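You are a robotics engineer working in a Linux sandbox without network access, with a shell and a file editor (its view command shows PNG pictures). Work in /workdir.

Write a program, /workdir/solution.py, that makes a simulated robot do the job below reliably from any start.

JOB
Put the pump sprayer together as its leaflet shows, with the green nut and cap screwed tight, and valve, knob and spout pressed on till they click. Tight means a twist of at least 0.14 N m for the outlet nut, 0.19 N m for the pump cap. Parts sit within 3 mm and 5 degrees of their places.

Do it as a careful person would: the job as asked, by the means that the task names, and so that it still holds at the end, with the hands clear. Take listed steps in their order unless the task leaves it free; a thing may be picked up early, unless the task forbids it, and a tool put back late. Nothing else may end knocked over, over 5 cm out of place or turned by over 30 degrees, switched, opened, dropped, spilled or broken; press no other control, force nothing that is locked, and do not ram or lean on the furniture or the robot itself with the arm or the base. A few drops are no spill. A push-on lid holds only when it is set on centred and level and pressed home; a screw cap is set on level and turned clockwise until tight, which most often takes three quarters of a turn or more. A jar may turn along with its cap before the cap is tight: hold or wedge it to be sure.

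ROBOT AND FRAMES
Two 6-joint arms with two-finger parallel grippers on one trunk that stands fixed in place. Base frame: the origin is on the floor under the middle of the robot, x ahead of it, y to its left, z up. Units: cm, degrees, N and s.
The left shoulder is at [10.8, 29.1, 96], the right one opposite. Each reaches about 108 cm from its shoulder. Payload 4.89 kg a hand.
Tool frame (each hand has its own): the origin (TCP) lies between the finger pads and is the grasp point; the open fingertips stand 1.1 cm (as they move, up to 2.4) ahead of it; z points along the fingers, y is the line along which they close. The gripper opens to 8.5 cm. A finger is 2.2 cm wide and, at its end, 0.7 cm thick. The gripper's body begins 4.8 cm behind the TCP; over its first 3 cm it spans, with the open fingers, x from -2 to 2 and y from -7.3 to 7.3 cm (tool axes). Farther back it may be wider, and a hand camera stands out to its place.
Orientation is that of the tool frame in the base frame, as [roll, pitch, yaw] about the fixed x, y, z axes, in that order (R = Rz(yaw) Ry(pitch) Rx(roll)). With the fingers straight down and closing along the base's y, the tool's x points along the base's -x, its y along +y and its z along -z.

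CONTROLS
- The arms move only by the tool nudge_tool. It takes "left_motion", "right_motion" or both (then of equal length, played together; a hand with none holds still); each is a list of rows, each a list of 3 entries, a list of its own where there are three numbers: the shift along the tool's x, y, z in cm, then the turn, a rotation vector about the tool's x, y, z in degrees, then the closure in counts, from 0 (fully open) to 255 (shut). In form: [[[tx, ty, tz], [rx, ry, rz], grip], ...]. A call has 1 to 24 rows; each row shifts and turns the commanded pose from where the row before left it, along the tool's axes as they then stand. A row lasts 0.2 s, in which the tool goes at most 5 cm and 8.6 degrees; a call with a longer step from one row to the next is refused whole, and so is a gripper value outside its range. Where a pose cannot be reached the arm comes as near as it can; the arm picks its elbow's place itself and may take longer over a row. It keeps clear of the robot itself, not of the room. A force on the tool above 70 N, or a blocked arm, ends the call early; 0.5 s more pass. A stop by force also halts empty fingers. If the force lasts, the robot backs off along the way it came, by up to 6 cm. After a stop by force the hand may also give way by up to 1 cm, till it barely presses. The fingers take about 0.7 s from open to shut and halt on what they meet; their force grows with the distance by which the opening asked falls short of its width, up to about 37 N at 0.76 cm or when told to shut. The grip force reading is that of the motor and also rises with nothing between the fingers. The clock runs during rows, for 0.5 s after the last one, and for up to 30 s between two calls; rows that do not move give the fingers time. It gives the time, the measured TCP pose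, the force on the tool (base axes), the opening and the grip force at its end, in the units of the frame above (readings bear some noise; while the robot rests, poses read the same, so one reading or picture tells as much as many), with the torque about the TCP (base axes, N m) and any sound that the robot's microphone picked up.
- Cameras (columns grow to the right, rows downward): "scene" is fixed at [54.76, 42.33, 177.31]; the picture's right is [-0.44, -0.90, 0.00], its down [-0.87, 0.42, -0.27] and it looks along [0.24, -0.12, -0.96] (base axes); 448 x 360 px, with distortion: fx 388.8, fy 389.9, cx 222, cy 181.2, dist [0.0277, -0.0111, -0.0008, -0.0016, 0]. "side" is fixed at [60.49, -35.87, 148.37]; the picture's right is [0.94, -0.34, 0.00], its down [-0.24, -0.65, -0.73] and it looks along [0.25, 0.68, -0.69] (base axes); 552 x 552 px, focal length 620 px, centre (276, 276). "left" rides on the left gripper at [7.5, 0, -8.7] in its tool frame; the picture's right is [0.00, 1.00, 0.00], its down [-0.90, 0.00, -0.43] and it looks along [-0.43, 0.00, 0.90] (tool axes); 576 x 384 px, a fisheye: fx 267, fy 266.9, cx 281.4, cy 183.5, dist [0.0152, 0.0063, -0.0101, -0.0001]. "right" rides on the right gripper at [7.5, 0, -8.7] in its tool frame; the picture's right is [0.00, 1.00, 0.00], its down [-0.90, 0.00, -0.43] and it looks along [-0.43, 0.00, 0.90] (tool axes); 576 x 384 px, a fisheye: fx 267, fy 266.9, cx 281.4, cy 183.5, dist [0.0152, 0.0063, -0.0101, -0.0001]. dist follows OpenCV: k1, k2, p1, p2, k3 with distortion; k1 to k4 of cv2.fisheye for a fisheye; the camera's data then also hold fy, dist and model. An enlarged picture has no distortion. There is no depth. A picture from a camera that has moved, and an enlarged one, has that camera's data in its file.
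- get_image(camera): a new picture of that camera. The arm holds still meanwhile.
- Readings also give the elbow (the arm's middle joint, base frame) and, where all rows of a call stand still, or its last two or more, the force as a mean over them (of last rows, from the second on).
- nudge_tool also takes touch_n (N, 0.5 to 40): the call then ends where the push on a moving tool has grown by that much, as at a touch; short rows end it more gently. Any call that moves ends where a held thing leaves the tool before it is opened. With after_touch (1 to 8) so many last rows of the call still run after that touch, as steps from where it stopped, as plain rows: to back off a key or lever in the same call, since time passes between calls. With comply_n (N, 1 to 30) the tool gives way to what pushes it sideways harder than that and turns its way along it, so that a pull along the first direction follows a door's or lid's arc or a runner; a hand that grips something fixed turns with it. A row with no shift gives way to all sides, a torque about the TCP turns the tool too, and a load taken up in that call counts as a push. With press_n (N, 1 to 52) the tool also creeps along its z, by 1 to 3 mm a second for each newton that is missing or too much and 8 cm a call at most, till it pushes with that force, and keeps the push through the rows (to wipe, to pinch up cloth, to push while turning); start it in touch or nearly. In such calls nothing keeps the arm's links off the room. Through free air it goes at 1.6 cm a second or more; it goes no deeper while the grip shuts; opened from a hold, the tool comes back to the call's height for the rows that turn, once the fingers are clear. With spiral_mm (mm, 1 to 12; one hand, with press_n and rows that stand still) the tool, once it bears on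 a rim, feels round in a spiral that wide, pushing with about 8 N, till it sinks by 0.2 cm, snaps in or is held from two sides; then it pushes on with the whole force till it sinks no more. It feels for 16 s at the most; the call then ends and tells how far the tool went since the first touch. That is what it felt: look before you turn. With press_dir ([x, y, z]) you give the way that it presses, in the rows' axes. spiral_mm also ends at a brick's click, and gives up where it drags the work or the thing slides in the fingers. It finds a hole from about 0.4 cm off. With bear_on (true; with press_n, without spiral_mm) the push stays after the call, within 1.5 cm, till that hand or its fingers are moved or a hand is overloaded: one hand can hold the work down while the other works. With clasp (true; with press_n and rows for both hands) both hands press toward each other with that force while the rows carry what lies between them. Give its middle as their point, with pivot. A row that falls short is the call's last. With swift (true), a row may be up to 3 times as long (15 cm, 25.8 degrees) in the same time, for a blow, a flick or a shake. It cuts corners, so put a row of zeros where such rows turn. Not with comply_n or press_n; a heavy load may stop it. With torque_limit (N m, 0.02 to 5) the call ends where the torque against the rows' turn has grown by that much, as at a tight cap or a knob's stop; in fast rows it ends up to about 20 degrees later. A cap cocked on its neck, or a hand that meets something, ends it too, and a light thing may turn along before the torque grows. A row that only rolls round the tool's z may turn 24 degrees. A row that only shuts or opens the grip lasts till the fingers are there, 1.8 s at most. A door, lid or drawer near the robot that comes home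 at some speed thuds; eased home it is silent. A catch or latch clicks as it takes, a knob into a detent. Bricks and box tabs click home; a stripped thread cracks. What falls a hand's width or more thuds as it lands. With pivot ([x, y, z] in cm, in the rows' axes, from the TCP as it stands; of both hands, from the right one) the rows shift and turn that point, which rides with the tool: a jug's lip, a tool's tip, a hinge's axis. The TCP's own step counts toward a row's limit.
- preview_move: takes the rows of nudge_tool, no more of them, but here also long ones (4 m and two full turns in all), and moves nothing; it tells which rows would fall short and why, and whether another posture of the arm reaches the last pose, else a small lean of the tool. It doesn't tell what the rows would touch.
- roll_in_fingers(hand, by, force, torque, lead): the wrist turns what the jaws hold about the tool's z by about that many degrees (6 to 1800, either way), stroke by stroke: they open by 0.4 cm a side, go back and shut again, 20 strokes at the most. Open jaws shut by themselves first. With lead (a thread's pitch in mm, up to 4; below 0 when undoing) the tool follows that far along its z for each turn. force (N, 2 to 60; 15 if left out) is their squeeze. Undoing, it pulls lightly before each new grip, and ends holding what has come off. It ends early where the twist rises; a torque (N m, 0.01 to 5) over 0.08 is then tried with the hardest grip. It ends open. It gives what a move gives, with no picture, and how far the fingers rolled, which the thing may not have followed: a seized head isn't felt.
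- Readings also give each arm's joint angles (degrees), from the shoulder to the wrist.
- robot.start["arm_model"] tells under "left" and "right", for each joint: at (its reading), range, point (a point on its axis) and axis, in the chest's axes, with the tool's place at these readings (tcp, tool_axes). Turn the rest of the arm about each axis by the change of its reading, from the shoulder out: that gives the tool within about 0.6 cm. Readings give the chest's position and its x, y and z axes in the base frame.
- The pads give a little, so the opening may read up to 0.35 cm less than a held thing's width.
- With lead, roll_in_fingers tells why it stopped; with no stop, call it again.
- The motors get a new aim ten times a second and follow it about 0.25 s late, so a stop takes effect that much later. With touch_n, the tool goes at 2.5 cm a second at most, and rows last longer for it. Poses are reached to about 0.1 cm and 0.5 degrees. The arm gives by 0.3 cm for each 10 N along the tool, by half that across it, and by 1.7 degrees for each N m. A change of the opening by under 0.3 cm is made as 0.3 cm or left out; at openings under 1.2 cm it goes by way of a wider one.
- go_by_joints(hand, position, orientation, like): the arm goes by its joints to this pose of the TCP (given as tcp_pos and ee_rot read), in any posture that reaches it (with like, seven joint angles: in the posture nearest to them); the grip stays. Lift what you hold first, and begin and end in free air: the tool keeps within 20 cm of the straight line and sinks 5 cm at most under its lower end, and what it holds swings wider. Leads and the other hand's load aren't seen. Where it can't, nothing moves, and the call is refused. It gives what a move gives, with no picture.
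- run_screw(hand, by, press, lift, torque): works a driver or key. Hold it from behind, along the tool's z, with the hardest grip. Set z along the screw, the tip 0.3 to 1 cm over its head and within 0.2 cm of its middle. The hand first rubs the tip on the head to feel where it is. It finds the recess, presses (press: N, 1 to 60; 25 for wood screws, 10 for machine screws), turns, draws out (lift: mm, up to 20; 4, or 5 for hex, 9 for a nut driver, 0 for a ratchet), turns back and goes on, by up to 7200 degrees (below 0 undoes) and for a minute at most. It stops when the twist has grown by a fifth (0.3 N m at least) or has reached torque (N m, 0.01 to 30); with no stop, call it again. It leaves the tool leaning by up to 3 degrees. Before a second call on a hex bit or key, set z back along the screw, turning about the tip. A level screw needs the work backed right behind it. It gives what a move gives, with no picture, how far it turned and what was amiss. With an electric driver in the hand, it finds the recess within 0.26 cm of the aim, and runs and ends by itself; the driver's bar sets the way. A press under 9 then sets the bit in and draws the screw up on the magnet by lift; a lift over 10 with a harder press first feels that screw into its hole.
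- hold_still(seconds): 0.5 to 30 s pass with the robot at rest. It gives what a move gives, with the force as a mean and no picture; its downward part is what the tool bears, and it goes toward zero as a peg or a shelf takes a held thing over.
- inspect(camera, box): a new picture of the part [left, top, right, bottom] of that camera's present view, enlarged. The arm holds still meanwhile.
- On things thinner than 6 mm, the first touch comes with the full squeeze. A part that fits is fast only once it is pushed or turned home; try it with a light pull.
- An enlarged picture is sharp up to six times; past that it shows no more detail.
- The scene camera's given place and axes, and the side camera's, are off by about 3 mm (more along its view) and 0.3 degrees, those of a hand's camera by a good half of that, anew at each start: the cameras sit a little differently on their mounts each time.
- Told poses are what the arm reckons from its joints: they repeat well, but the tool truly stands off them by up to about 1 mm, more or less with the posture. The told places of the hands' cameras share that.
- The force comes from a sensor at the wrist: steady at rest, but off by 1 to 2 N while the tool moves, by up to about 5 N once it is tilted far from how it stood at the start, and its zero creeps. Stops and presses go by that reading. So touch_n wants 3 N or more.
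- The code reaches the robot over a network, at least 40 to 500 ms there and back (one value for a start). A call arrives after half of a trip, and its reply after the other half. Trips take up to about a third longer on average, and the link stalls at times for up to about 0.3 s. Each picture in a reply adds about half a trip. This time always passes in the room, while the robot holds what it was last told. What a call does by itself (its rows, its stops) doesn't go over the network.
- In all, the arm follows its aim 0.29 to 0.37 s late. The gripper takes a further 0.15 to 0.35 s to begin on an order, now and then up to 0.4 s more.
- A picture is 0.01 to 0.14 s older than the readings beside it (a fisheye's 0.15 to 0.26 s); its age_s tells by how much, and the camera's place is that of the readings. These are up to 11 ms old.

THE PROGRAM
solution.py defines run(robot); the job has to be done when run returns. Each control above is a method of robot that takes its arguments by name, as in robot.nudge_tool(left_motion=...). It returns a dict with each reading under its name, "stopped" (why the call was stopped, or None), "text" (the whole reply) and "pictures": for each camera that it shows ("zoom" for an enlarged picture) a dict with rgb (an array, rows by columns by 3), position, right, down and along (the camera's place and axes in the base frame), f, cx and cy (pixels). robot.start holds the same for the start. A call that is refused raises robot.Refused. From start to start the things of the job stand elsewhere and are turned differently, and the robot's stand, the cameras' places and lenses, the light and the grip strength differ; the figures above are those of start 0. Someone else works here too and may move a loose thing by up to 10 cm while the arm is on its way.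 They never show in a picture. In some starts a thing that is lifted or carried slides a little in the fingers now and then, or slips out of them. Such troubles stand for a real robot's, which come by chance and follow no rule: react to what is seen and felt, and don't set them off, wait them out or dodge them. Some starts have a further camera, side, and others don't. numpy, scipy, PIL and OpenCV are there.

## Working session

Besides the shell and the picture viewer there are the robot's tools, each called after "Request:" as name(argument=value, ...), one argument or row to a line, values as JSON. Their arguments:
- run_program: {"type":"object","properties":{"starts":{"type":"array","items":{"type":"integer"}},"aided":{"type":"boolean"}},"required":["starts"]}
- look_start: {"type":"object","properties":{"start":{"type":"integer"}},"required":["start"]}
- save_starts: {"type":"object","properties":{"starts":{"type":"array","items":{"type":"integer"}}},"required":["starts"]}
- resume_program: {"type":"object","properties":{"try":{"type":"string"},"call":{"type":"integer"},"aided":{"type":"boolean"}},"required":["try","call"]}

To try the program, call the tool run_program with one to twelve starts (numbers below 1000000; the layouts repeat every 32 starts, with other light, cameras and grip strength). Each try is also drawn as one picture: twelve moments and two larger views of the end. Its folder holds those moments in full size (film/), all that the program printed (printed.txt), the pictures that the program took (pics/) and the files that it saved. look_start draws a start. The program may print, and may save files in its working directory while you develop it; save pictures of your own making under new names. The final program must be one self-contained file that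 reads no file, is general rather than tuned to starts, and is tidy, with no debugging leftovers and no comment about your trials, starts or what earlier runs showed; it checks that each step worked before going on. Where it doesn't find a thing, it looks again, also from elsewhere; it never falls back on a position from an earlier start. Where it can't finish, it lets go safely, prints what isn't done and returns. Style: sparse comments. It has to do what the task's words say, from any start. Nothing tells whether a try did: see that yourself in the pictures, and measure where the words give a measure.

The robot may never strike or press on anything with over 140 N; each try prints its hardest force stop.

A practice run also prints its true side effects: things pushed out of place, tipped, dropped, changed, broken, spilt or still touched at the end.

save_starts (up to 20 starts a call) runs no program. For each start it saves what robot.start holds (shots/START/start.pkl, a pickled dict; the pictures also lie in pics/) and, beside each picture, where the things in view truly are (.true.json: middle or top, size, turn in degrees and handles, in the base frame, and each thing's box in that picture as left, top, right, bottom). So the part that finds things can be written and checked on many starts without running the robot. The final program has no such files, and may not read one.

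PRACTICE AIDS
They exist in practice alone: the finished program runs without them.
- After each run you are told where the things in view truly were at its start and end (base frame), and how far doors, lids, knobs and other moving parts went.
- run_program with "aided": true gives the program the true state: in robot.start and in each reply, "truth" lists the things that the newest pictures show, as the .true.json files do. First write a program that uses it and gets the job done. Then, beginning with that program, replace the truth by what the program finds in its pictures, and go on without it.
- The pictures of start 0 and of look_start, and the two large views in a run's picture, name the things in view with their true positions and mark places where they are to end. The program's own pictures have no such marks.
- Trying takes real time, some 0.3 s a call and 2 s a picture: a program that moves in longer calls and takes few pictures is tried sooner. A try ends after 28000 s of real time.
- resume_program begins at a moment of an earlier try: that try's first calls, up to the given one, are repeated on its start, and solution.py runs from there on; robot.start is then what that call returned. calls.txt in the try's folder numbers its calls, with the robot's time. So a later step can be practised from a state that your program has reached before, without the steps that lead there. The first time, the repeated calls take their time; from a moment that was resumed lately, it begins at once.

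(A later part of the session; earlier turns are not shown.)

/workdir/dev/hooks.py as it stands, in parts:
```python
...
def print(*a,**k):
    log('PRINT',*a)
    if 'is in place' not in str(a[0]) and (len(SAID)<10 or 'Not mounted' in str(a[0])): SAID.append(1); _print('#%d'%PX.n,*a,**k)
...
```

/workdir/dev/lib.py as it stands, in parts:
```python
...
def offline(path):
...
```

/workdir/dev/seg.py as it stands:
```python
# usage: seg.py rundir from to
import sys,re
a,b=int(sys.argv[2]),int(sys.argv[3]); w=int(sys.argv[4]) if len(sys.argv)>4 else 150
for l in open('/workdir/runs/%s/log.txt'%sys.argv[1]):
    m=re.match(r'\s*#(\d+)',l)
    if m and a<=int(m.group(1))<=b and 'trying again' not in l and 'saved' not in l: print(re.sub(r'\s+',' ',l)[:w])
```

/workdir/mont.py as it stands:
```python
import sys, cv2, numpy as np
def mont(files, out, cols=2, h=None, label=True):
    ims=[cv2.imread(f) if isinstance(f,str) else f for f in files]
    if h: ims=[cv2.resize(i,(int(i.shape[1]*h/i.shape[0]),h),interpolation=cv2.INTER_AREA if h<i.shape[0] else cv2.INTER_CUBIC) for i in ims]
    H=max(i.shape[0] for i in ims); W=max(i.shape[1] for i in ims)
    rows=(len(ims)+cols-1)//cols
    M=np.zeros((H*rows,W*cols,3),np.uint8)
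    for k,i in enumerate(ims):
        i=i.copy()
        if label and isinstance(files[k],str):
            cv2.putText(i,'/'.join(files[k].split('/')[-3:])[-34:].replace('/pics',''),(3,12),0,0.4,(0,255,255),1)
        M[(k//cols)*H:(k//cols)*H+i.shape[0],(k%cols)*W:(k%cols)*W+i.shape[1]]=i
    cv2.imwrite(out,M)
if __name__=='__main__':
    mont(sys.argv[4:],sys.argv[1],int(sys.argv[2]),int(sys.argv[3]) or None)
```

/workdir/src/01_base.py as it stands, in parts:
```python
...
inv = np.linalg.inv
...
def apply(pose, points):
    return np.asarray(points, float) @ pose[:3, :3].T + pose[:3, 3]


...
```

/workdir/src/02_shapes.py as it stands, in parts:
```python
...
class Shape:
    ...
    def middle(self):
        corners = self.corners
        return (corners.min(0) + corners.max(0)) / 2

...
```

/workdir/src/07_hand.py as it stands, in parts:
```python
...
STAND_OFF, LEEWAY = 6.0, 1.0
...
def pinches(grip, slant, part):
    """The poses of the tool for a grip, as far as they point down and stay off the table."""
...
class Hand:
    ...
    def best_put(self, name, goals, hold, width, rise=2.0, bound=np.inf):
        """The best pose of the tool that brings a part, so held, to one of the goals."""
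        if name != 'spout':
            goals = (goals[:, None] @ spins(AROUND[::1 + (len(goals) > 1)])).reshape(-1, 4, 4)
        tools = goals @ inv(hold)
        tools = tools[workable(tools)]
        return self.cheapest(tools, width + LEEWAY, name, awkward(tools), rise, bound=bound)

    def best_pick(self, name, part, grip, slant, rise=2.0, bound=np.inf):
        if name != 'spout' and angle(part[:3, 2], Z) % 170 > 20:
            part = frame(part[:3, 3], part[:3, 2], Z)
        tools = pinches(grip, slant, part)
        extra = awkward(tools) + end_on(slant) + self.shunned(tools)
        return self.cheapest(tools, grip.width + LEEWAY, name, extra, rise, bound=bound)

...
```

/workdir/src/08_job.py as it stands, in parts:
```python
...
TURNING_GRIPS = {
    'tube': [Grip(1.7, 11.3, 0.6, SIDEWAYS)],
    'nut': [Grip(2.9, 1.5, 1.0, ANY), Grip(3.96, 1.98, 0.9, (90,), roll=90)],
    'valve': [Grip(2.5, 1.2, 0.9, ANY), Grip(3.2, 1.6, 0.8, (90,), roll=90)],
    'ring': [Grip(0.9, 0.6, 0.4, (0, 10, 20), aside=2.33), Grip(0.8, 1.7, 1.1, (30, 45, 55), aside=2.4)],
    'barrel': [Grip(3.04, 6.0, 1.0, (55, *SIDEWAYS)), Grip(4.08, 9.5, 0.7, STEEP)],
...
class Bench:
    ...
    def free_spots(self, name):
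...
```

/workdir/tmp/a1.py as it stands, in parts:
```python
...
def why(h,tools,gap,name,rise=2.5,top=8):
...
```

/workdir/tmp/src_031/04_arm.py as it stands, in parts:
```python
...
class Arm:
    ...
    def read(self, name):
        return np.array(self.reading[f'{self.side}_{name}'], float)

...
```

```bash
cd /workdir && python3 dev/seg.py 032_start0 420 500 170 | head -90; ls runs/032_start0 | head -20; ls runs/032_start0/film; ls runs | tail -12
```

```text
 #420 t692 nudge_tool: snap 
#420 t692 press 14 [-1. -0.8 13.9] tips 18.18 
#425 t697 fit v0425_80_tank 0.68 d [ 0.08 0.12 -0. ] r [ 0. -0. -0.1] 
#425 t697 VERIFY v0425_81_knob 1.00 d [ 0.04 0. -0.11] r [0.1 0.2 0.2] 
#425 t697 done knob cpu 1 truth@425 [87.1, 38.9, 90.6] tilt 0 yaw 9.0 truth@425 [88.4, 36.2, 78.5] tilt 0 yaw -62.0 
#425 t697 PRINT The knob is in place. 
#425 t697 plan spout 11.32 clamp tilt 35 roll 69 cpu 3.3 
#425 t697 PRINT STUDY spout 
#428 t706 fit v0428_82_spout 0.70 d [-0.01 0.04 -0.02] r [ 0. -0. -0.4] 
#428 t706 plan spout 10.99 clamp tilt 35 roll 69 cpu 3.1 
#428 t706 PRINT MAKE ROOM spout None cpu 0 
#432 t712 fit v0432_83_spout 0.68 d [-0.06 0.02 -0. ] r [ 0. -0.1 -0.1] 
#432 t712 take spout [69.65 56.92 72.83] tilt 90 truth@432 [69.6, 56.9, 72.9] tilt 90 yaw -61.0 
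#436 t719 took spout 3.67 4.043347941206882 36.3 [0.2 0.4 1. ] 
#437 t720 lower from [-21.31 -4.35 6.61] truth@437 [70.6, 55.7, 78.4] tilt 88 yaw -61.0 
 #438 t723 nudge_tool: row 15 (left hand): touch 
#438 t723 lowered to [-21.34 -4.27 1.04] [0.5 0. 2. ] 
#440 t727 PRINT FIND spout 
#442 t728 SEARCH 0.1s v0442_84_spout none 
#445 t732 SEARCH 15.9s v0445_85_spout 0.36 d [0. 0. 0.] r [0. 0. 0.] 
#455 t753 SEARCH 41.7s v0455_86_spout 0.64 d [0. 0. 0.] r [0. 0. 0.] 
#455 t753 found [70.81 56.17 72.85] [-0.87 -0.49 -0. ] truth@455 [70.7, 55.7, 72.9] tilt 90 yaw -61.0 cpu 58.2 
#455 t753 plan spout 11.77 clamp tilt 30 roll -51 cpu 3.1 
#455 t753 PRINT STUDY spout 
#458 t789 fit v0458_87_spout 0.64 d [-0.02 -0.46 0.01] r [ 0. -0. -0.2] 
#458 t789 fit v0458_88_spout 0.64 d [-0.02 -0.46 0.01] r [ -0.1 -0. 179.8] 
#458 t789 FREE 11s v0458_89_spout 0.58 d [-0.02 -0.46 0.02] r [ 0.5 -0.3 -0. ] 
#458 t789 plan spout 11.12 clamp tilt 30 roll -40 cpu 3.1 
#458 t789 PRINT MAKE ROOM spout None cpu 0 
#462 t808 fit v0462_90_spout 0.62 d [-0.02 0. -0. ] r [-0. -0.1 -0. ] 
#462 t808 fit v0462_91_spout 0.62 d [-0.02 0. -0. ] r [ -0.2 0.1 180. ] 
#462 t808 FREE 9s v0462_92_spout 0.54 d [-0.02 -0. -0.01] r [-0.3 0.4 0.1] 
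#462 t808 take spout [70.78 55.72 72.86] tilt 90 truth@462 [70.7, 55.7, 72.9] tilt 90 yaw -61.0 
#466 t824 took spout 5.24 5.296784707104013 35.7 [ 0.9 -0.3 0.1] 
#467 t825 lower from [-20.45 -3.33 6.67] truth@467 [72.0, 55.4, 78.5] tilt 89 yaw -60.0 
 #468 t829 nudge_tool: row 15 (left hand): touch 
#468 t829 lowered to [-20.44 -3.28 1.04] [1.2 0.1 2.1] 
#470 t832 PRINT FIND spout 
#472 t833 SEARCH 0.1s v0472_93_spout none 
#475 t837 SEARCH 19.9s v0475_94_spout 0.49 d [0. 0. 0.] r [0. 0. 0.] 
#485 t860 SEARCH 8.5s v0485_95_spout 0.66 d [0. 0. 0.] r [0. 0. 0.] 
#485 t860 found [72.11 55.85 72.85] [-0.87 -0.5 0. ] truth@485 [72.0, 55.4, 72.9] tilt 90 yaw -60.0 cpu 28.9 
#485 t860 plan spout 11.76 clamp tilt 30 roll -40 cpu 3.4 
#485 t860 PRINT STUDY spout 
#488 t880 fit v0488_96_spout 0.64 d [-0.05 -0.48 -0. ] r [ 0. -0. -0.2] 
#488 t880 fit v0488_97_spout 0.64 d [-0.05 -0.48 -0. ] r [ -0. -0. 179.8] 
#488 t880 FREE 13s v0488_98_spout 0.59 d [-0.05 -0.48 0.01] r [ 0.7 -0.3 0. ] 
#488 t880 plan spout 11.11 clamp tilt 30 roll -41 cpu 3.4 
#488 t880 PRINT MAKE ROOM spout None cpu 0 
#492 t901 fit v0492_99_spout 0.63 d [ 0.01 0.07 -0. ] r [-0. -0.1 0.1] 
#492 t901 fit v0492_00_spout 0.63 d [ 0.01 0.07 -0. ] r [ 0.1 -0.1 -179.9] 
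#492 t901 FREE 9s v0492_01_spout 0.55 d [ 0.02 0.07 -0.01] r [-0.1 -0.3 0. ] 
#492 t901 take spout [72.07 55.44 72.85] tilt 90 truth@492 [72.0, 55.4, 72.9] tilt 90 yaw -60.0 
#496 t917 took spout 5.2 5.277696119767391 36.8 [ 0.6 -0.1 0.2] 
#497 t918 lower from [-20.5 -3.29 6.71] truth@497 [72.0, 55.4, 78.5] tilt 90 yaw -59.0 
 #498 t922 nudge_tool: row 15 (left hand): touch 
#498 t922 lowered to [-20.45 -3.25 1.03] [ 0.7 -0.1 2.1] 
#500 t925 PRINT FIND spout 
calls.txt
film
film.png
log.txt
pics
printed.txt
solution.py
state_barrel.pkl
state_cal.pkl
state_cap.pkl
state_knob.pkl
state_nut.pkl
state_plunger.pkl
state_ring.pkl
state_tube.pkl
state_valve.pkl
v0016_01_tank.jpg
v0016_01_tank.pkl
v0019_02_tank.jpg
v0019_02_tank.pkl
00_0s.png
01_77s.png
02_114s.png
03_175s.png
04_277s.png
05_438s.png
06_600s.png
07_861s.png
08_1081s.png
09_1353s.png
10_1622s.png
11_1979s.png
031_start3
031_start5
031_start6
031_start7
032_start0
032_start10
032_start11
032_start12
032_start14
032_start15
032_start4
032_start8
```

View /workdir/runs/032_start0/film/07_861s.png

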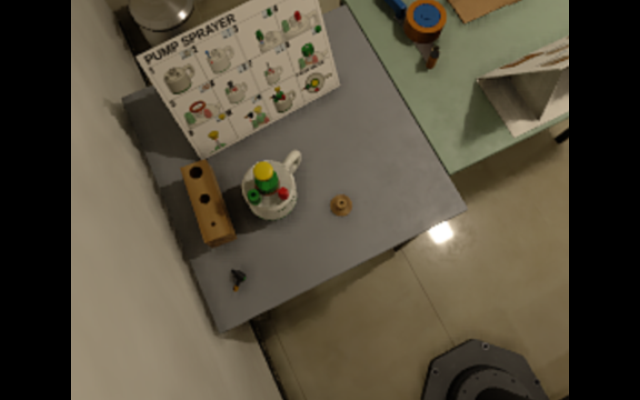

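```bash
cd /workdir && cat tmp/a1.py
```

```text
exec(open('/workdir/dev/lib.py').read())
def why(h,tools,gap,name,rise=2.5,top=8):
    sc=h.scene; out=[]
    for t in tools:
        worst=[]
        for lab,st in (('at',t),('back',t@shift(0,0,-STAND_OFF)),('up',shift(0,0,rise)@t)):
            f,p=(apply(st,q) for q in hand_points(round(gap,1))); b,r=h.arm.balls(st)
            for o in sc.poses:
                if o==name: continue
                g=lambda pts:SHAPES[o].gap(apply(inv(sc.poses[o]),pts))
                if o!='table': worst.append((g(f).min()-.1,lab,o,'finger'))
                worst.append((g(p).min()-.5,lab,o,'palm')); worst.append(((g(b[0])-r).min()-.8,lab,o,'arm%d'%(g(b[0])-r).argmin()))
        w=sorted(worst)[0]; out.append((round(w[0],1),*w[1:],'tilt %.0f az %.0f roll %.0f'%(angle(t[:3,2],-Z),heading(t[:3,2]),h.arm.posture(t).roll[0]),'strain %.1f'%h.arm.strain(t)[0]))
    for o in sorted(out,reverse=True)[:top]: print('  ',*o)
if __name__=='__main__':
  for path,name in (('runs/030_start1/state_ring.pkl','barrel'),('runs/030_start2/state_nut.pkl','valve')):
    j,h,sc=offline(path); print(name,sc.middle(name),apply(inv(sc.poses['table']),sc.middle(name)),apply(inv(sc.poses['leaflet']),sc.middle(name)))
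    for g in MOUNTING_GRIPS[name]+TURNING_GRIPS[name]:
        tools=np.concatenate([h.pick_costs(name,sc.poses[name],g,s)[0] for s in {*g.slants,*np.negative(g.slants)}])
        print(g[:4],len(tools)); why(h,tools,g.width+LEEWAY,name,top=6)
```

```bash
cd /workdir && cat > tmp/b1.py <<'E'
__name__='m'
exec(open('/workdir/tmp/a1.py').read())
import sys
for path in sys.argv[1:]:
    j,h,sc=offline(path); name='spout'
    P=sc.poses[name]
    print(path,'spout',sc.middle(name),'axis',P[:3,2],'x',P[:3,0],'table',apply(inv(sc.poses['table']),sc.middle(name)),'rest',sc.poses['rest'][:3,3], 'base',h.arm.base)
    places=j.places(name,False)
    for g in TURNING_GRIPS[name]:
        for s in sorted({*g.slants,*np.negative(g.slants)}):
            tools=pinches(g,s,P)
            pk=h.best_pick(name,P,g,s,2.5)
            put=h.best_put(name,places,inv(pk.tool)@P,g.width) if pk.tool is not None else None
            print(g[:3],s,len(tools),'pick',round(pk.cost,2),'put',put and round(put.cost,2))
            if len(tools): why(h,tools,g.width+LEEWAY,name,top=2)
    print('free',j.free_spots(name))
E
python3 tmp/b1.py runs/032_start0/state_knob.pkl runs/032_start10/state_knob.pkl runs/032_start11/state_knob.pkl
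```

```text
runs/032_start0/state_knob.pkl spout [69.72 56.86 72.85] axis [-0.87 -0.49 -0.  ] x [-0.48  0.86 -0.14] table [-26.2   27.14   0.85] rest [77.32 24.26 72.  ] base [ 6.01 42.   95.98]
(2.08, 0.67, -0.54) -45 1 pick inf put None
   -1.7 at table arm8 tilt 46 az 21 roll 171 strain inf
(2.08, 0.67, -0.54) 45 1 pick inf put None
   -1.7 at table arm8 tilt 46 az 21 roll -9 strain 0.0
(2.08, 1.05, 0.6) -90 1 pick inf put None
   -10.5 back table arm8 tilt 8 az -61 roll 178 strain inf
(2.08, 1.05, 0.6) -75 1 pick inf put None
   -6.8 at table arm8 tilt 17 az 2 roll 175 strain inf
(2.08, 1.05, 0.6) 75 1 pick inf put None
   -6.8 at table arm8 tilt 17 az 2 roll -5 strain 0.0
(2.08, 1.05, 0.6) 90 1 pick inf put None
   -10.5 back table arm8 tilt 8 az -61 roll -2 strain 0.0
free [array([71.41, 54.72,  0.3 ]), array([71.39, 45.9 ,  0.3 ]), array([71.37, 40.01,  0.3 ]), array([71.36, 34.13,  0.3 ]), array([71.29, 10.6 ,  0.3 ]), array([71.27,  4.72,  0.3 ])]
runs/032_start10/state_knob.pkl spout [98.77  7.68 72.85] axis [ 0.84  0.54 -0.  ] x [ 0.54 -0.83 -0.14] table [ -1.92 -22.01   0.85] rest [82.17 24.22 72.  ] base [ 6.01 42.01 96.01]
(2.08, 0.67, -0.54) -45 1 pick inf put None
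   0.0 back leaflet arm3 tilt 46 az -155 roll -34 strain inf
(2.08, 0.67, -0.54) 45 1 pick inf put None
   0.0 back leaflet arm3 tilt 46 az -155 roll 146 strain inf
(2.08, 1.05, 0.6) -90 1 pick inf put None
   3.3 at table palm tilt 8 az 123 roll -47 strain inf
(2.08, 1.05, 0.6) -75 1 pick inf put None
   3.1 at table palm tilt 17 az -175 roll -44 strain inf
(2.08, 1.05, 0.6) 75 1 pick inf put None
   3.1 at table palm tilt 17 az -175 roll 136 strain inf
(2.08, 1.05, 0.6) 90 1 pick inf put None
   3.3 at table palm tilt 8 az 123 roll 133 strain inf
free [array([76.19, 10.6 ,  0.3 ]), array([76.19,  4.72,  0.3 ]), array([82.32, 10.59,  0.3 ]), array([82.31,  4.71,  0.3 ]), array([88.44, 10.58,  0.3 ]), array([88.44,  4.7 ,  0.3 ])]
runs/032_start11/state_knob.pkl spout [61.79 37.89 72.85] axis [-0.99  0.17  0.  ] x [ 0.17  0.98 -0.14] table [-23.9    2.95   0.85] rest [67.13 29.41 72.  ] base [ 6.01 41.96 95.99]
(2.08, 0.67, -0.54) -45 1 pick 3.66 put 2.96
   2.1 at table palm tilt 46 az -18 roll -162 strain 1.4
(2.08, 0.67, -0.54) 45 1 pick 3.91 put 3.19
   2.1 at table palm tilt 46 az -18 roll 18 strain 0.5
(2.08, 1.05, 0.6) -90 1 pick inf put None
   -0.5 at valve palm tilt 8 az -100 roll -158 strain 0.9
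(2.08, 1.05, 0.6) -75 1 pick inf put None
   -0.4 at valve palm tilt 17 az -37 roll -158 strain 0.9
(2.08, 1.05, 0.6) 75 1 pick 1.82 put inf
   1.7 up tank palm tilt 17 az -37 roll 22 strain 0.0
(2.08, 1.05, 0.6) 90 1 pick 3.37 put inf
   0.1 at tank palm tilt 8 az -100 roll 22 strain 0.0
free [array([67.28, 15.81,  0.3 ]), array([64.2 ,  9.93,  0.3 ]), array([61.15, 15.82,  0.3 ]), array([73.4, 15.8,  0.3]), array([70.33,  9.92,  0.3 ]), array([79.54, 21.67,  0.3 ])]
```

```bash
cd /workdir && python3 dev/seg.py 032_start10 443 720 150 | grep -v "fit v.*_rest\|fit v.*_tank" | head -110
```

```text
#443 t707 VERIFY v0443_81_knob 0.99 d [ 0.01 0.02 -0.08] r [-0.1 -0.1 0.5] 
#443 t707 done knob cpu 2 truth@443 [88.2, 38.3, 90.6] tilt 0 yaw 81.0 truth@443 [91.3, 38.4, 78.5] tilt 0 yaw 2.0 
#443 t707 PRINT The knob is in place. 
#443 t707 plan spout 11.01 clamp tilt 25 roll 8 cpu 2.3 
#443 t707 PRINT STUDY spout 
#446 t715 fit v0446_82_spout 0.68 d [-0.01 0.08 0. ] r [-0.1 0. -0.6] 
#446 t715 plan spout 10.57 clamp tilt 25 roll 8 cpu 2.3 
#446 t715 PRINT MAKE ROOM spout None cpu 0 
#450 t721 fit v0450_83_spout 0.66 d [-0.01 0.01 0.02] r [-0.1 -0.1 0.1] 
#450 t721 fit v0450_84_spout 0.66 d [-0.01 0.01 0.02] r [ 0.1 -0.2 -179.9] 
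#450 t721 FREE 11s v0450_85_spout 0.63 d [-0.04 0.03 0.05] r [-0.6 0.3 -0.1] 
#450 t721 take spout [98.75 7.78 72.87] tilt 90 truth@450 [98.8, 7.8, 72.9] tilt 90 yaw 123.0 
#454 t738 took spout 2.96 3.6751285008460814 35.8 [-0.2 -0.1 -1.9] 
#455 t740 lower from [ -2.96 -28.67 6.58] truth@455 [88.8, 9.2, 78.4] tilt 91 yaw 118.0 
 #456 t744 nudge_tool: row 15 (left hand): touch 
#456 t744 lowered to [ -2.89 -28.71 1.04] [ 0.2 -0.9 -0.6] 
#458 t747 PRINT FIND spout 
#460 t748 SEARCH 0.1s v0460_86_spout none 
#463 t752 SEARCH 15.6s v0463_87_spout 0.15 d [0. 0. 0.] r [0. 0. 0.] 
#474 t774 SEARCH 6.9s v0474_88_spout 0.70 d [0. 0. 0.] r [0. 0. 0.] 
#474 t774 found [88.91 8.49 72.85] [ 0.88 0.47 -0. ] truth@474 [88.9, 9.2, 72.9] tilt 90 yaw 118.0 cpu 23.1 
#474 t774 plan spout 4.91 lie tilt 8 roll -43 cpu 2.2 
 #483 t825 nudge_tool: row 3 (left hand): the arm was blocked (forearm on something outside) 
#484 t826 TROUBLE the arm was stopped: stopped in row 3 (left hand): the arm was blocked (forearm on something outside); the commanded pose is now the
#484 t826 free_hand None 
#487 t830 plan spout 4.61 lie tilt 8 roll -43 cpu 2.2 
#492 t841 fit v0492_89_spout 0.79 d [-0.13 0.64 -0. ] r [ 0. 0.1 -0.1] 
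#492 t841 take spout [88.78 9.14 72.85] tilt 90 truth@492 [88.9, 9.2, 72.9] tilt 90 yaw 118.0 
#496 t847 took spout 2.08 2.08 35.9 [ 0.7 -0.9 -0.6] 
#499 t850 fit v0499_90_spout 0.71 d [-0.01 0.05 -0.07] r [-0.4 1.2 0.2] 
#500 t851 lower from [-15.5 -28.22 3.31] truth@500 [76.3, 10.6, 75.1] tilt 89 yaw 150.0 
 #501 t853 nudge_tool: row 7 (left hand): touch 
#501 t853 lowered to [-15.48 -28.21 1.12] [ 0.2 -1.4 1.6] 
#503 t856 plan spout 4.48 up tilt 45 roll -56 cpu 0.1 
#506 t859 fit v0506_91_spout 0.75 d [0.01 0.04 0. ] r [-0. 0. -0.6] 
#506 t859 take spout [76.19 10.59 72.94] tilt 90 truth@506 [76.3, 10.6, 72.9] tilt 90 yaw 150.0 
#510 t865 took spout 2.08 2.08 35.3 [-1.3 -0.8 -1.4] 
#513 t870 fit v0513_92_spout 0.64 d [ 0.01 0.02 -0.05] r [-0.3 0.2 -0. ] 
#513 t870 fit v0513_93_spout 0.64 d [ 0.01 0.02 -0.05] r [-0.3 0.2 -0. ] 
#516 t873 lower from [ -6.64 -13.7 2.84] truth@516 [83.3, 23.6, 76.9] tilt 1 yaw 140.0 
#517 t875 lowered to [ -6.64 -13.78 1.38] [ 0.6 0.8 -1.2] 
#519 t878 plan spout 4.83 up tilt 45 roll -58 cpu 0.1 
#522 t880 fit v0522_96_spout 0.87 d [-0.03 -0.11 0.02] r [-0. -0. -3.3] 
#522 t880 take spout [83.29 23.37 75.07] tilt 0 truth@522 [83.4, 23.5, 75.1] tilt 0 yaw 144.0 
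#526 t886 took spout 2.08 2.08 35.5 [ 1.7 0.4 -2.7] 
#529 t888 fit v0529_97_spout 0.62 d [-0.03 0. 0.03] r [-0.1 -0.3 0.5] 
#529 t888 fit v0529_98_spout 0.58 d [-0.25 0.01 0.21] r [-0.3 25.4 0.7] 
#534 t893 lower from [ -6.51 -13.65 2.75] truth@534 [83.4, 23.5, 76.8] tilt 0 yaw 137.0 
#535 t895 lowered to [ -6.52 -13.66 1.28] [ 1.7 0.9 -1.6] 
#537 t897 plan spout 4.83 up tilt 45 roll -45 cpu 0.1 
#540 t899 fit v0540_01_spout 0.85 d [-0. 0.01 0.01] r [ 0. -0. 2.3] 
#540 t899 take spout [83.22 23.43 75.07] tilt 0 truth@540 [83.4, 23.6, 75.1] tilt 0 yaw 138.0 
#544 t906 took spout 2.08 2.08 35.6 [ 1.1 0.6 -2.9] 
#547 t908 fit v0547_02_spout 0.65 d [-0.05 0. 0.01] r [-0.1 -0.9 0.4] 
#547 t908 fit v0547_03_spout 0.68 d [-0.04 0. -0.01] r [-0.1 -1.4 0.5] 
#552 t913 lower from [ -6.38 -13.39 2.77] truth@552 [83.5, 23.8, 76.9] tilt 0 yaw 136.0 
#553 t914 lowered to [ -6.39 -13.4 1.34] [ 2.2 1.1 -1.1] 
#555 t917 plan spout 4.83 up tilt 45 roll -45 cpu 0.1 
#558 t919 fit v0558_06_spout 0.85 d [0.1 0.04 0. ] r [0. 0. 3.1] 
#558 t919 take spout [83.43 23.7 75.06] tilt 0 truth@558 [83.6, 23.8, 75.1] tilt 0 yaw 138.0 
#562 t925 took spout 2.08 2.08 36.1 [ 0.8 -0.7 -2.8] 
#565 t927 fit v0565_07_spout 0.64 d [-0.14 0. -0.12] r [ 0.6 -8.9 -0.8] 
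#565 t927 fit v0565_08_spout 0.64 d [-0.12 0. -0.15] r [ 0.9 -9.6 -0.5] 
#568 t929 fit v0568_10_spout 0.66 d [ 0.01 0.02 -0.04] r [ 0.1 -1.1 -0.3] 
#568 t929 fit v0568_11_spout 0.66 d [ 0.01 0.02 -0.04] r [ 0.1 -1.1 -0.3] 
#571 t933 lower from [ -6.19 -13.3 2.84] truth@571 [83.7, 23.9, 76.9] tilt 0 yaw 138.0 
#572 t934 lowered to [ -6.18 -13.27 1.4 ] [ 1.5 0.5 -1.9] 
#574 t937 plan spout 4.93 up tilt 45 roll -44 cpu 0.1 
#577 t939 fit v0577_14_spout 0.87 d [0.03 0.05 0.01] r [0.1 0. 4.6] 
#577 t939 take spout [83.55 23.85 75.07] tilt 0 truth@577 [83.7, 24.0, 75.1] tilt 0 yaw 139.0 
#581 t945 took spout 2.08 2.08 35.8 [ 1.4 -0.1 -2.2] 
#584 t947 fit v0584_15_spout 0.63 d [-0.07 -0. 0.01] r [-0. -0.5 0.4] 
#584 t947 fit v0584_16_spout 0.56 d [-0.27 -0.01 0.17] r [-0.5 27.2 0.9] 
#589 t952 lower from [ -6.12 -13.1 2.75] truth@589 [83.7, 24.0, 76.8] tilt 0 yaw 134.0 
#590 t954 lowered to [ -6.1 -13.12 1.38] [ 1.2 0.9 -1.6] 
#592 t957 plan spout 4.83 up tilt 45 roll -44 cpu 0.1 
#595 t959 fit v0595_19_spout 0.85 d [-0. -0. 0.01] r [-0. -0. 3.2] 
#595 t959 take spout [83.61 23.93 75.07] tilt 0 truth@595 [83.7, 24.0, 75.1] tilt 0 yaw 139.0 
#599 t965 took spout 2.08 2.08 35.6 [ 1.3 0.5 -2. ] 
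#602 t967 fit v0602_20_spout 0.69 d [-0.04 0.02 -0.05] r [ 0. -1.9 -0.3] 
#602 t967 fit v0602_21_spout 0.69 d [-0.04 0.02 -0.05] r [ 0. -1.9 -0.3] 
#605 t970 lower from [ -6.07 -13.13 2.84] truth@605 [83.8, 24.0, 76.9] tilt 2 yaw 136.0 
#606 t972 lowered to [ -6.16 -13.15 1.36] [ 1.5 0.6 -1.8] 
#608 t974 TROUBLE the spout cannot be taken the right way < _run_code <module> run run mount bring fetch 
#608 t974 free_hand None 
#611 t978 plan spout 4.99 up tilt 45 roll -45 cpu 0.1 
#615 t982 fit v0615_24_spout 0.83 d [ 0.11 0.02 -0.01] r [-0. -0. 4.] 
#615 t982 take spout [83.67 23.88 75.04] tilt 0 truth@615 [83.8, 24.0, 75.1] tilt 0 yaw 140.0 
#619 t987 took spout 2.08 2.08 35.9 [ 1.6 0.7 -2.5] 
#622 t990 fit v0622_25_spout 0.63 d [-0.07 0.05 -0.03] r [-0.3 -1.1 0.3] 
#622 t990 fit v0622_26_spout 0.63 d [-0.07 0.05 -0.03] r [-0.3 -1.1 0.3] 
#625 t994 lower from [ -5.92 -13.05 2.82] truth@625 [83.9, 24.1, 76.9] tilt 0 yaw 136.0 
#626 t996 lowered to [ -5.9 -13.03 1.39] [ 1.4 0.4 -1.7] 
#628 t998 plan spout 4.84 up tilt 45 roll -44 cpu 0.1 
#631 t1000 fit v0631_29_spout 0.85 d [0.11 0.03 0.01] r [ 0. -0. 3.4] 
#631 t1000 take spout [83.89 24.04 75.06] tilt 0 truth@631 [84.0, 24.1, 75.1] tilt 0 yaw 139.0 
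#635 t1006 took spout 2.08 2.08 36.2 [ 1.6 0.6 -1.8] 
#638 t1008 fit v0638_30_spout 0.65 d [ 0.03 0.01 -0.01] r [-0.6 -0.3 0.5] 
#638 t1008 fit v0638_31_spout 0.65 d [0.02 0.01 0.01] r [-0.8 -0.1 0.4] 
#641 t1012 lower from [ -5.9 -13.07 2.76] truth@641 [83.9, 24.1, 76.9] tilt 0 yaw 135.0 
#642 t1013 lowered to [ -5.84 -13.05 1.33] [ 1.5 0.7 -1.7] 
#644 t1016 plan spout 4.83 up tilt 45 roll -44 cpu 0.1 
#647 t1018 fit v0647_34_spout 0.85 d [ 0.06 -0.01 0.01] r [-0. -0. 0.8] 
#647 t1018 take spout [83.95 24. 75.06] tilt 0 truth@647 [84.1, 24.2, 75.1] tilt 0 yaw 138.0 
#651 t1024 took spout 2.08 2.08 35.6 [ 1.1 0.7 -3. ] 
#654 t1026 fit v0654_35_spout 0.65 d [-0.01 0.02 0.01] r [-0.6 -0.6 0.9] 
#654 t1026 fit v0654_36_spout 0.64 d [-0.01 0.02 0. ] r [-0.5 -0.9 1. ] 
#657 t1029 lower from [ -5.56 -12.92 2.81] truth@657 [84.3, 24.3, 76.9] tilt 0 yaw 136.0 
#658 t1030 lowered to [ -5.56 -12.91 1.36] [ 1.1 0.7 -1.4] 
#660 t1033 plan spout 4.83 up tilt 45 roll -44 cpu 0.1 
```

```bash
cd /workdir && python3 dev/seg.py 032_start11 421 515 130 | head -60
```

```text
#421 t721 fit v0421_78_spout 0.62 d [ 0.06 -0.12 -0. ] r [-0. -0. 0.3] 
#421 t721 fit v0421_79_spout 0.62 d [ 0.06 -0.12 -0. ] r [ 0. -0. -179.7] 
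#421 t721 FREE 12s v0421_80_spout 0.71 d [-0.02 -1.27 1.3 ] r [ 87.4 -13. -2.3] 
#421 t721 plan spout 10.5 clamp tilt 5 roll 9 cpu 3.2 
#421 t721 PRINT STUDY spout 
#424 t743 fit v0424_81_spout 0.48 d [-0.07 0.18 -0. ] r [-0. 0. 1.4] 
#424 t743 fit v0424_82_spout 0.48 d [-0.07 0.18 -0. ] r [ -0. -0. -178.6] 
#424 t743 FREE 10s v0424_83_spout 0.62 d [ 0.07 1.25 -1.38] r [-86.3 12. 1.7] 
#424 t743 plan spout 5.94 up tilt 46 roll 18 cpu 0.2 
#427 t758 fit v0427_84_spout 0.81 d [ 0.21 -0.14 0.02] r [-0. -0. 0.7] 
#427 t758 take spout [62.05 37.74 72.8 ] tilt 91 truth@427 [61.8, 37.7, 72.9] tilt 90 yaw -99.0 
#431 t764 took spout 2.08 2.08 34.7 [-1.2 -0.5 0.1] 
#434 t770 fit v0434_85_spout 0.90 d [ 0.07 0.09 -0.12] r [ 2.7 -1.6 -3.1] 
#434 t770 fit v0434_86_rest none 
#434 t770 fit v0434_87_rest none 
#434 t770 PRINT FIND rest 
#436 t772 SEARCH 0.2s v0436_88_rest none 
#439 t776 SEARCH 0.2s v0439_89_rest 0.80 d [0. 0. 0.] r [0. 0. 0.] 
#439 t776 found [67.13 29.4 73.2 ] [ 0. -0. 1.] truth@439 [67.2, 29.3, 73.2] tilt 0 yaw -90.0 cpu 0.5 
#442 t780 fit v0442_90_spout 0.85 d [ 0.01 -0.03 -0.04] r [0.1 0.3 0.1] 
#442 t780 fit v0442_91_rest none 
#442 t780 fit v0442_92_rest none 
#442 t780 PRINT FIND rest 
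#444 t781 SEARCH 0.2s v0444_93_rest none 
#447 t785 SEARCH 0.2s v0447_94_rest 0.80 d [0. 0. 0.] r [0. 0. 0.] 
#447 t785 found [67.16 29.43 73.2 ] [ 0. -0. 1.] truth@447 [67.2, 29.3, 73.2] tilt 0 yaw -90.0 cpu 0.8 
#450 t790 fit v0450_95_spout 0.88 d [-0.03 -0.01 -0.01] r [-0.1 0. -0.1] 
#450 t790 fit v0450_96_rest none 
#450 t790 fit v0450_97_rest none 
#450 t790 PRINT FIND rest 
#452 t791 SEARCH 0.2s v0452_98_rest none 
#455 t795 SEARCH 0.2s v0455_99_rest 0.80 d [0. 0. 0.] r [0. 0. 0.] 
#455 t795 found [67.15 29.44 73.2 ] [ 0. -0. 1.] truth@455 [67.2, 29.3, 73.2] tilt 0 yaw -90.0 cpu 0.9 
#458 t799 fit v0458_00_spout 0.88 d [ 0.01 -0.01 0.02] r [0.2 0. 0.1] 
#458 t799 fit v0458_01_rest none 
#458 t799 fit v0458_02_rest none 
#458 t799 PRINT FIND rest 
#460 t801 SEARCH 0.2s v0460_03_rest none 
#463 t805 SEARCH 0.2s v0463_04_rest 0.80 d [0. 0. 0.] r [0. 0. 0.] 
#463 t805 found [67.15 29.44 73.2 ] [ 0. -0. 1.] truth@463 [67.2, 29.3, 73.2] tilt 0 yaw -90.0 cpu 0.9 
#466 t810 fit v0466_05_spout 0.86 d [0.02 0.02 0.03] r [-0. -0. -0.] 
#466 t810 fit v0466_06_rest none 
#466 t810 fit v0466_07_rest none 
#466 t810 PRINT FIND rest 
#468 t811 SEARCH 0.2s v0468_08_rest none 
#471 t815 SEARCH 0.2s v0471_09_rest 0.80 d [0. 0. 0.] r [0. 0. 0.] 
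#471 t815 found [67.16 29.43 73.2 ] [ 0. -0. 1.] truth@471 [67.2, 29.3, 73.2] tilt 0 yaw -90.0 cpu 0.9 
#471 t815 TROUBLE the spout cannot be lined up < run mount bring fetch set_down insert hover 
#471 t815 free_hand spout 
#474 t819 fit v0474_10_spout 0.86 d [-0.03 0.02 -0.02] r [-0.2 -0.1 -0.1] 
#474 t819 fit v0474_11_rest none 
#474 t819 fit v0474_12_rest none 
#474 t819 PRINT FIND rest 
#476 t821 SEARCH 0.2s v0476_13_rest none 
#479 t825 SEARCH 0.2s v0479_14_rest 0.82 d [0. 0. 0.] r [0. 0. 0.] 
#479 t825 found [67.14 29.42 73.2 ] [ 0. -0. 1.] truth@479 [67.2, 29.3, 73.2] tilt 0 yaw -90.0 cpu 0.8 
#482 t829 fit v0482_15_spout 0.92 d [-0.08 -0. -0.02] r [ 1.5 -3. -1.4] 
#482 t829 fit v0482_16_rest none 
#482 t829 fit v0482_17_rest none 
#482 t829 PRINT FIND rest 
```

```bash
cd /workdir && python3 dev/seg.py 032_start15 44 112 130 | head -50; echo ...; python3 dev/seg.py 032_start15 250 500 130 | grep -v "_tank\|_block" | head -90
```

```text
#46 t94 fit v0046_09_tank 0.68 d [-0.13 0.01 -0. ] r [-0. -0. -0.1] 
#46 t94 VERIFY v0046_10_tube 0.98 d [-0. 0.01 -0.04] r [-0.3 -0.3 0.3] 
#46 t94 done tube cpu 2 truth@46 [66.1, 35.0, 79.1] tilt 0 yaw -117.0 truth@46 [73.8, 35.5, 78.5] tilt 0 yaw 4.0 
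#46 t94 PRINT The tube is in place. 
#46 t94 plan nut inf cpu 0.0 
#46 t94 PRINT STUDY nut 
#49 t99 fit v0049_11_spout 0.22 d [ 0.09 -0.71 -0. ] r [0. 0. 0.1] 
#49 t99 fit v0049_12_spout 0.32 d [ 0.73 -0.75 0. ] r [ -0. 0. -163.3] 
#49 t99 FREE 10s v0049_13_spout 0.34 d [ 0.83 -0.4 0.25] r [-32.4 -4.2 -3.5] 
#51 t111 fit v0051_14_nut 0.70 d [ 0.06 -0.09 0.01] r [-0. -0. 0.8] 
#51 t111 plan nut inf cpu 0.0 
#51 t111 plan nut 0.46 lie tilt 0 roll 12 cpu 1.9 
#51 t111 plan spout 11.58 clamp tilt 0 roll 36 cpu 2.3 
#51 t111 plan nut inf cpu 0.0 
#51 t111 plan nut inf cpu 0.0 
#51 t111 PRINT MAKE ROOM nut spout cpu 4 
#51 t111 plan spout 11.58 clamp tilt 0 roll 36 cpu 2.5 
#51 t111 PRINT STUDY spout 
#54 t120 fit v0054_15_spout 0.27 d [-0.05 -0.74 -0. ] r [-0. 0. -1.] 
#54 t120 fit v0054_16_spout 0.33 d [ 0.57 -0.76 -0. ] r [ 0. -0. -164.7] 
#54 t120 FREE 11s v0054_17_spout 0.35 d [ 0.76 -0.73 -0. ] r [-21.4 -22.9 3. ] 
#56 t134 fit v0056_18_nut 0.72 d [-0.04 -0.03 0.01] r [ 0. 0. -0.1] 
#56 t134 PRINT FIND spout 
#58 t135 SEARCH 13.1s v0058_19_spout 0.11 d [0. 0. 0.] r [0. 0. 0.] 
#61 t152 SEARCH 22.5s v0061_20_spout 0.12 d [0. 0. 0.] r [0. 0. 0.] 
#71 t180 SEARCH 48.3s v0071_21_spout 0.59 d [0. 0. 0.] r [0. 0. 0.] 
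#71 t180 found [76.13 21.98 72.85] [ 0.64 -0.77 -0. ] truth@71 [75.7, 22.1, 72.7] tilt 66 yaw 40.0 cpu 84.4 
#71 t180 plan spout 5.07 lie tilt 17 roll 39 cpu 2.2 
#76 t221 fit v0076_22_spout 0.45 d [-0.41 0.14 -0. ] r [-0. -0. -4.3] 
#76 t221 fit v0076_23_spout 0.46 d [-0.41 0.14 -0. ] r [ -0. 0. 175.7] 
#76 t221 FREE 13s v0076_24_spout 0.61 d [-0.34 0.11 -0.22] r [-14.3 -27.1 -6.5] 
#76 t221 plan spout 10.94 clamp tilt 15 roll 40 cpu 2.7 
#80 t242 fit v0080_25_spout 0.60 d [-0.04 -0.03 -0.01] r [ 0. -0. 0.1] 
#80 t242 fit v0080_26_spout 0.60 d [-0.04 -0.03 -0.01] r [ 0. 0. -179.9] 
#80 t242 FREE 12s v0080_27_spout 0.63 d [0.49 1.24 1.63] r [-46.1 82.1 -48.5] 
#80 t242 plan spout 10.0 clamp tilt 10 roll 53 cpu 2.4 
#84 t260 fit v0084_28_spout 0.50 d [ 0.03 -0.02 -0.01] r [ 0. 0. -0.] 
#84 t260 fit v0084_29_spout 0.50 d [ 0.03 -0.02 -0.01] r [ 0. -0. 180.] 
#84 t260 FREE 13s v0084_30_spout 0.49 d [-0.55 -0.9 -0.76] r [ 30.8 -34.6 18.9] 
#84 t260 PRINT FIND spout 
#86 t275 SEARCH 13.6s v0086_31_spout 0.41 d [0. 0. 0.] r [0. 0. 0.] 
#89 t293 SEARCH 36.6s v0089_32_spout 0.57 d [0. 0. 0.] r [0. 0. 0.] 
#89 t293 found [86.66 8.49 72.85] [-0.88 0.47 -0. ] truth@89 [75.7, 22.1, 72.7] tilt 66 yaw 40.0 cpu 50.4 
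#89 t293 plan spout inf cpu 0.0 
#89 t293 TROUBLE there is no room to take the spout < run run mount bring fetch pick_up pick_up 
#89 t293 free_hand None 
#92 t327 plan nut 28.71 lie tilt 5 roll 104 cpu 2.4 
#92 t327 PRINT STUDY nut 
#95 t334 fit v0095_33_nut 0.80 d [0.02 0.03 0.01] r [-0. -0. 0.4] 
#97 t335 fit v0097_34_spout 0.20 d [ 0.14 -0.38 -0. ] r [-0. 0. -2.] 
...
#254 t604 VERIFY v0254_62_valve 0.91 d [-0. 0.02 -0. ] r [0.4 0.1 0. ] 
#254 t604 done valve cpu 2 truth@254 [71.4, 31.2, 84.4] tilt 0 yaw -105.0 truth@254 [73.6, 36.2, 78.5] tilt 0 yaw 10.0 
#254 t604 PRINT The valve is in place. 
#254 t604 plan ring 2.4 mount tilt 0 roll -79 cpu 0.1 
#258 t610 fit v0258_63_ring 0.76 d [-0.01 -0.04 0. ] r [ 0. 0. -0.] 
#258 t610 take ring [78.56 18.94 72.4 ] tilt 0 truth@258 [78.5, 18.9, 72.4] tilt 0 yaw -157.0 
 #260 t614 nudge_tool: row 7 (left hand): touch 
#261 t615 TROUBLE the fingers met something on their way to the ring < run mount bring fetch pick_up take 
#261 t615 free_hand None 
#264 t619 plan ring 2.37 mount tilt 0 roll -53 cpu 0.1 
#268 t623 fit v0268_64_ring 0.75 d [ 0.02 -0.02 0. ] r [ 0. -0. -0.] 
#268 t623 take ring [78.58 18.92 72.41] tilt 0 truth@268 [78.5, 18.9, 72.4] tilt 0 yaw -157.0 
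 #270 t626 nudge_tool: row 5 (left hand): touch 
#271 t627 TROUBLE the fingers met something on their way to the ring < run mount bring fetch pick_up take 
#271 t627 free_hand None 
#274 t631 plan ring 2.29 mount tilt 0 roll -28 cpu 0.1 
#278 t636 fit v0278_65_ring 0.70 d [-0.02 0.04 0.01] r [-0. -0.1 0. ] 
#278 t636 take ring [78.56 18.96 72.42] tilt 0 truth@278 [78.5, 18.9, 72.4] tilt 0 yaw -157.0 
 #280 t638 nudge_tool: row 5 (left hand): touch 
#281 t640 TROUBLE the fingers met something on their way to the ring < run mount bring fetch pick_up take 
#281 t640 free_hand None 
#284 t644 plan ring 2.29 mount tilt 0 roll -3 cpu 0.1 
#288 t648 fit v0288_66_ring 0.67 d [ 0.02 -0.02 -0. ] r [-0. 0. -0.] 
#288 t648 take ring [78.58 18.95 72.42] tilt 0 truth@288 [78.5, 18.9, 72.4] tilt 0 yaw -157.0 
 #290 t651 nudge_tool: row 5 (left hand): touch 
#291 t652 TROUBLE the fingers met something on their way to the ring < run mount bring fetch pick_up take 
#291 t652 free_hand None 
#294 t656 plan ring 2.39 mount tilt 0 roll 22 cpu 0.1 
#298 t660 fit v0298_67_ring 0.67 d [ 0.01 -0.03 -0.01] r [ 0. -0. -0.] 
#298 t660 take ring [78.59 18.91 72.41] tilt 0 truth@298 [78.5, 18.9, 72.4] tilt 0 yaw -157.0 
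#302 t666 took ring 0.88 0.9 30.2 [ 0.1 0.2 -0.7] 
#305 t670 fit v0305_68_ring 0.78 d [0.04 0.03 0.02] r [ 0.1 0.1 -0.4] 
#308 t674 lower from [ 0.06 -0.01 13.42] truth@308 [70.7, 35.7, 85.8] tilt 0 yaw -145.0 
 #309 t676 nudge_tool: row 3 (left hand): touch 
#309 t676 lowered to [ 0.04 0. 12.9 ] [0.4 0.6 0.4] 
#314 t681 VERIFY v0314_71_ring 0.74 d [ 0.02 0.12 -0.04] r [-0. 0. -1.1] 
#314 t681 done ring cpu 2 truth@314 [70.6, 35.8, 82.8] tilt 0 yaw -144.0 truth@314 [73.6, 36.2, 78.5] tilt 0 yaw 10.0 
#314 t681 PRINT The ring is in place. 
#314 t681 plan barrel 3.16 mount tilt 30 roll -58 cpu 1.0 
#318 t689 fit v0318_72_barrel 0.83 d [-0.03 0.2 0. ] r [-0. 0.1 -0. ] 
#318 t689 take barrel [74.88 56.6 76.95] tilt 0 truth@318 [74.8, 56.5, 76.9] tilt 0 yaw 25.0 
#322 t696 took barrel 4.0 4.08 29.7 [ 0.2 0.3 -0.3] 
#325 t700 fit v0325_73_barrel 0.72 d [ 0.02 -0.03 0.01] r [ 0.3 1.1 -0.2] 
#328 t704 lower from [ 0.01 -0.01 13.36] truth@328 [70.7, 35.7, 90.3] tilt 1 yaw 0.0 
 #329 t710 nudge_tool: row 21 (left hand): touch 
#329 t710 lowered to [0.04 0.18 4.62] [ 0.1 0.3 -0.7] 
#334 t714 VERIFY v0334_76_barrel 0.94 d [ 0.01 -0.01 0.01] r [0.2 0.1 0.1] 
#334 t714 done barrel cpu 2 truth@334 [70.6, 35.8, 80.9] tilt 0 yaw 1.0 truth@334 [73.6, 36.4, 78.5] tilt 0 yaw 10.0 
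#334 t714 PRINT The barrel is in place. 
#334 t714 plan plunger 0.82 mount tilt 15 roll -52 cpu 0.4 
#338 t721 fit v0338_78_plunger 0.82 d [0. 0.01 0. ] r [-0. -0.1 -0. ] 
#338 t721 take plunger [68.96 49.11 80.05] tilt 0 truth@338 [68.9, 49.1, 80.0] tilt 0 yaw -88.0 
#342 t728 took plunger 1.2 1.2 29.6 [-0.2 0. -0.4] 
#345 t731 fit v0345_79_plunger 0.74 d [-0.07 -0.03 -0.01] r [ 0. -0.6 -0. ] 
#348 t735 lower from [-0.04 -0.05 14.34] truth@348 [70.6, 35.8, 92.9] tilt 1 yaw -98.0 
 #349 t741 nudge_tool: row 22 (left hand): touch 
#349 t741 lowered to [-0.03 0.04 5.09] [0.7 0.3 1.9] 
#354 t746 VERIFY v0354_82_plunger 0.81 d [-0.01 0. -0.08] r [-0.2 -1. -0. ] 
#354 t746 done plunger cpu 2 truth@354 [70.4, 35.8, 83.6] tilt 0 yaw -98.0 truth@354 [73.6, 36.4, 78.5] tilt 0 yaw 10.0 
#354 t746 PRINT The plunger is in place. 
#354 t746 plan cap 1.33 mount tilt 0 roll -56 cpu 0.1 
#358 t753 fit v0358_83_cap 0.09 d [ 0.4 1.89 -0. ] r [-0. 0. -0.] 
#358 t753 fit v0358_84_cap 0.09 d [0.54 1.94 0. ] r [ 0. -0. 0.] 
#358 t753 FREE 1s v0358_85_cap 0.11 d [-1.72 3.15 1.42] r [-3.4 52.5 1.5] 
#358 t753 PRINT FIND cap 
#360 t756 SEARCH 0.4s v0360_86_cap 0.92 d [0. 0. 0.] r [0. 0. 0.] 
#360 t756 found [58.82 20.03 73.55] [-0. -0. -1.] truth@360 [58.8, 20.1, 73.5] tilt 0 yaw -44.0 cpu 0.5 
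#360 t756 plan cap 2.64 lie tilt 45 roll -57 cpu 2.4 
#363 t764 fit v0363_87_cap 0.77 d [0.07 0.08 0.03] r [-0.1 0. 0. ] 
#363 t764 take cap [58.89 20.11 73.58] tilt 180 truth@363 [58.8, 20.1, 73.5] tilt 0 yaw -44.0 
#367 t770 took cap 5.16 5.18 29.6 [1.4 0.6 0.5] 
#370 t776 fit v0370_88_cap 0.93 d [0.01 0.06 0.04] r [ 0. 0.4 -0. ] 
#371 t777 lower from [-13.13 -25.12 4.85] truth@371 [61.3, 7.6, 76.8] tilt 90 yaw -30.0 
 #372 t779 nudge_tool: row 7 (left hand): touch 
#372 t779 lowered to [-13.09 -25.18 2.59] [-0.9 -0.4 -2.3] 
#374 t782 plan cap 3.32 up tilt 35 roll -94 cpu 0.8 
#377 t789 fit v0377_89_cap 0.76 d [-0.56 0.51 0.03] r [-0.1 0.1 -0.9] 
#377 t789 take cap [60.81 8.01 74.61] tilt 90 truth@377 [60.7, 8.0, 74.6] tilt 90 yaw -31.0 
#381 t796 took cap 5.16 5.18 29.6 [ 0.3 -0.4 0.3] 
#384 t802 fit v0384_90_cap 0.67 d [-0.01 -0.05 0.04] r [-0.1 -0.3 -0.1] 
#384 t802 fit v0384_91_cap 0.67 d [-0.01 -0.05 0.04] r [-0.1 -0.3 -0.1] 
#385 t804 lower from [-13.16 -20.52 2.28] truth@385 [61.3, 13.3, 75.8] tilt 180 yaw -143.0 
 #386 t806 nudge_tool: row 7 (left hand): touch 
#386 t806 lowered to [-13.12 -20.55 0.03] [-0.6 -1.8 -0.2] 
#388 t809 plan cap 1.72 mount tilt 0 roll 20 cpu 0.1 
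#391 t814 fit v0391_92_cap 0.75 d [ 0.07 -0.05 -0.02] r [ 0. -0.1 0. ] 
#391 t814 take cap [61.39 13.35 73.56] tilt 0 truth@391 [61.4, 13.3, 73.5] tilt 180 yaw -143.0 
#395 t821 took cap 5.08 5.18 29.6 [ 0.4 0.2 -0.5] 
#398 t826 fit v0398_93_cap 0.76 d [-0.03 -0.02 0.03] r [ 0.1 -0. 0. ] 
#401 t830 lower from [ 0.01 0.04 18.88] truth@401 [70.6, 35.9, 92.4] tilt 180 yaw -138.0 
```

```bash
cd /workdir && python3 mont.py tmp/m.png 4 380 runs/032_start11/v0421_78_spout.jpg runs/032_start11/v0421_80_spout.jpg runs/032_start11/v0424_83_spout.jpg runs/032_start11/v0434_85_spout.jpg runs/032_start15/v0049_13_spout.jpg runs/032_start15/v0076_24_spout.jpg runs/032_start15/v0080_27_spout.jpg runs/032_start15/v0084_28_spout.jpg runs/032_start15/v0258_63_ring.jpg runs/032_start15/v0360_86_cap.jpg runs/032_start15/v0363_87_cap.jpg runs/032_start15/v0391_92_cap.jpg
```

```text
(no output)
```

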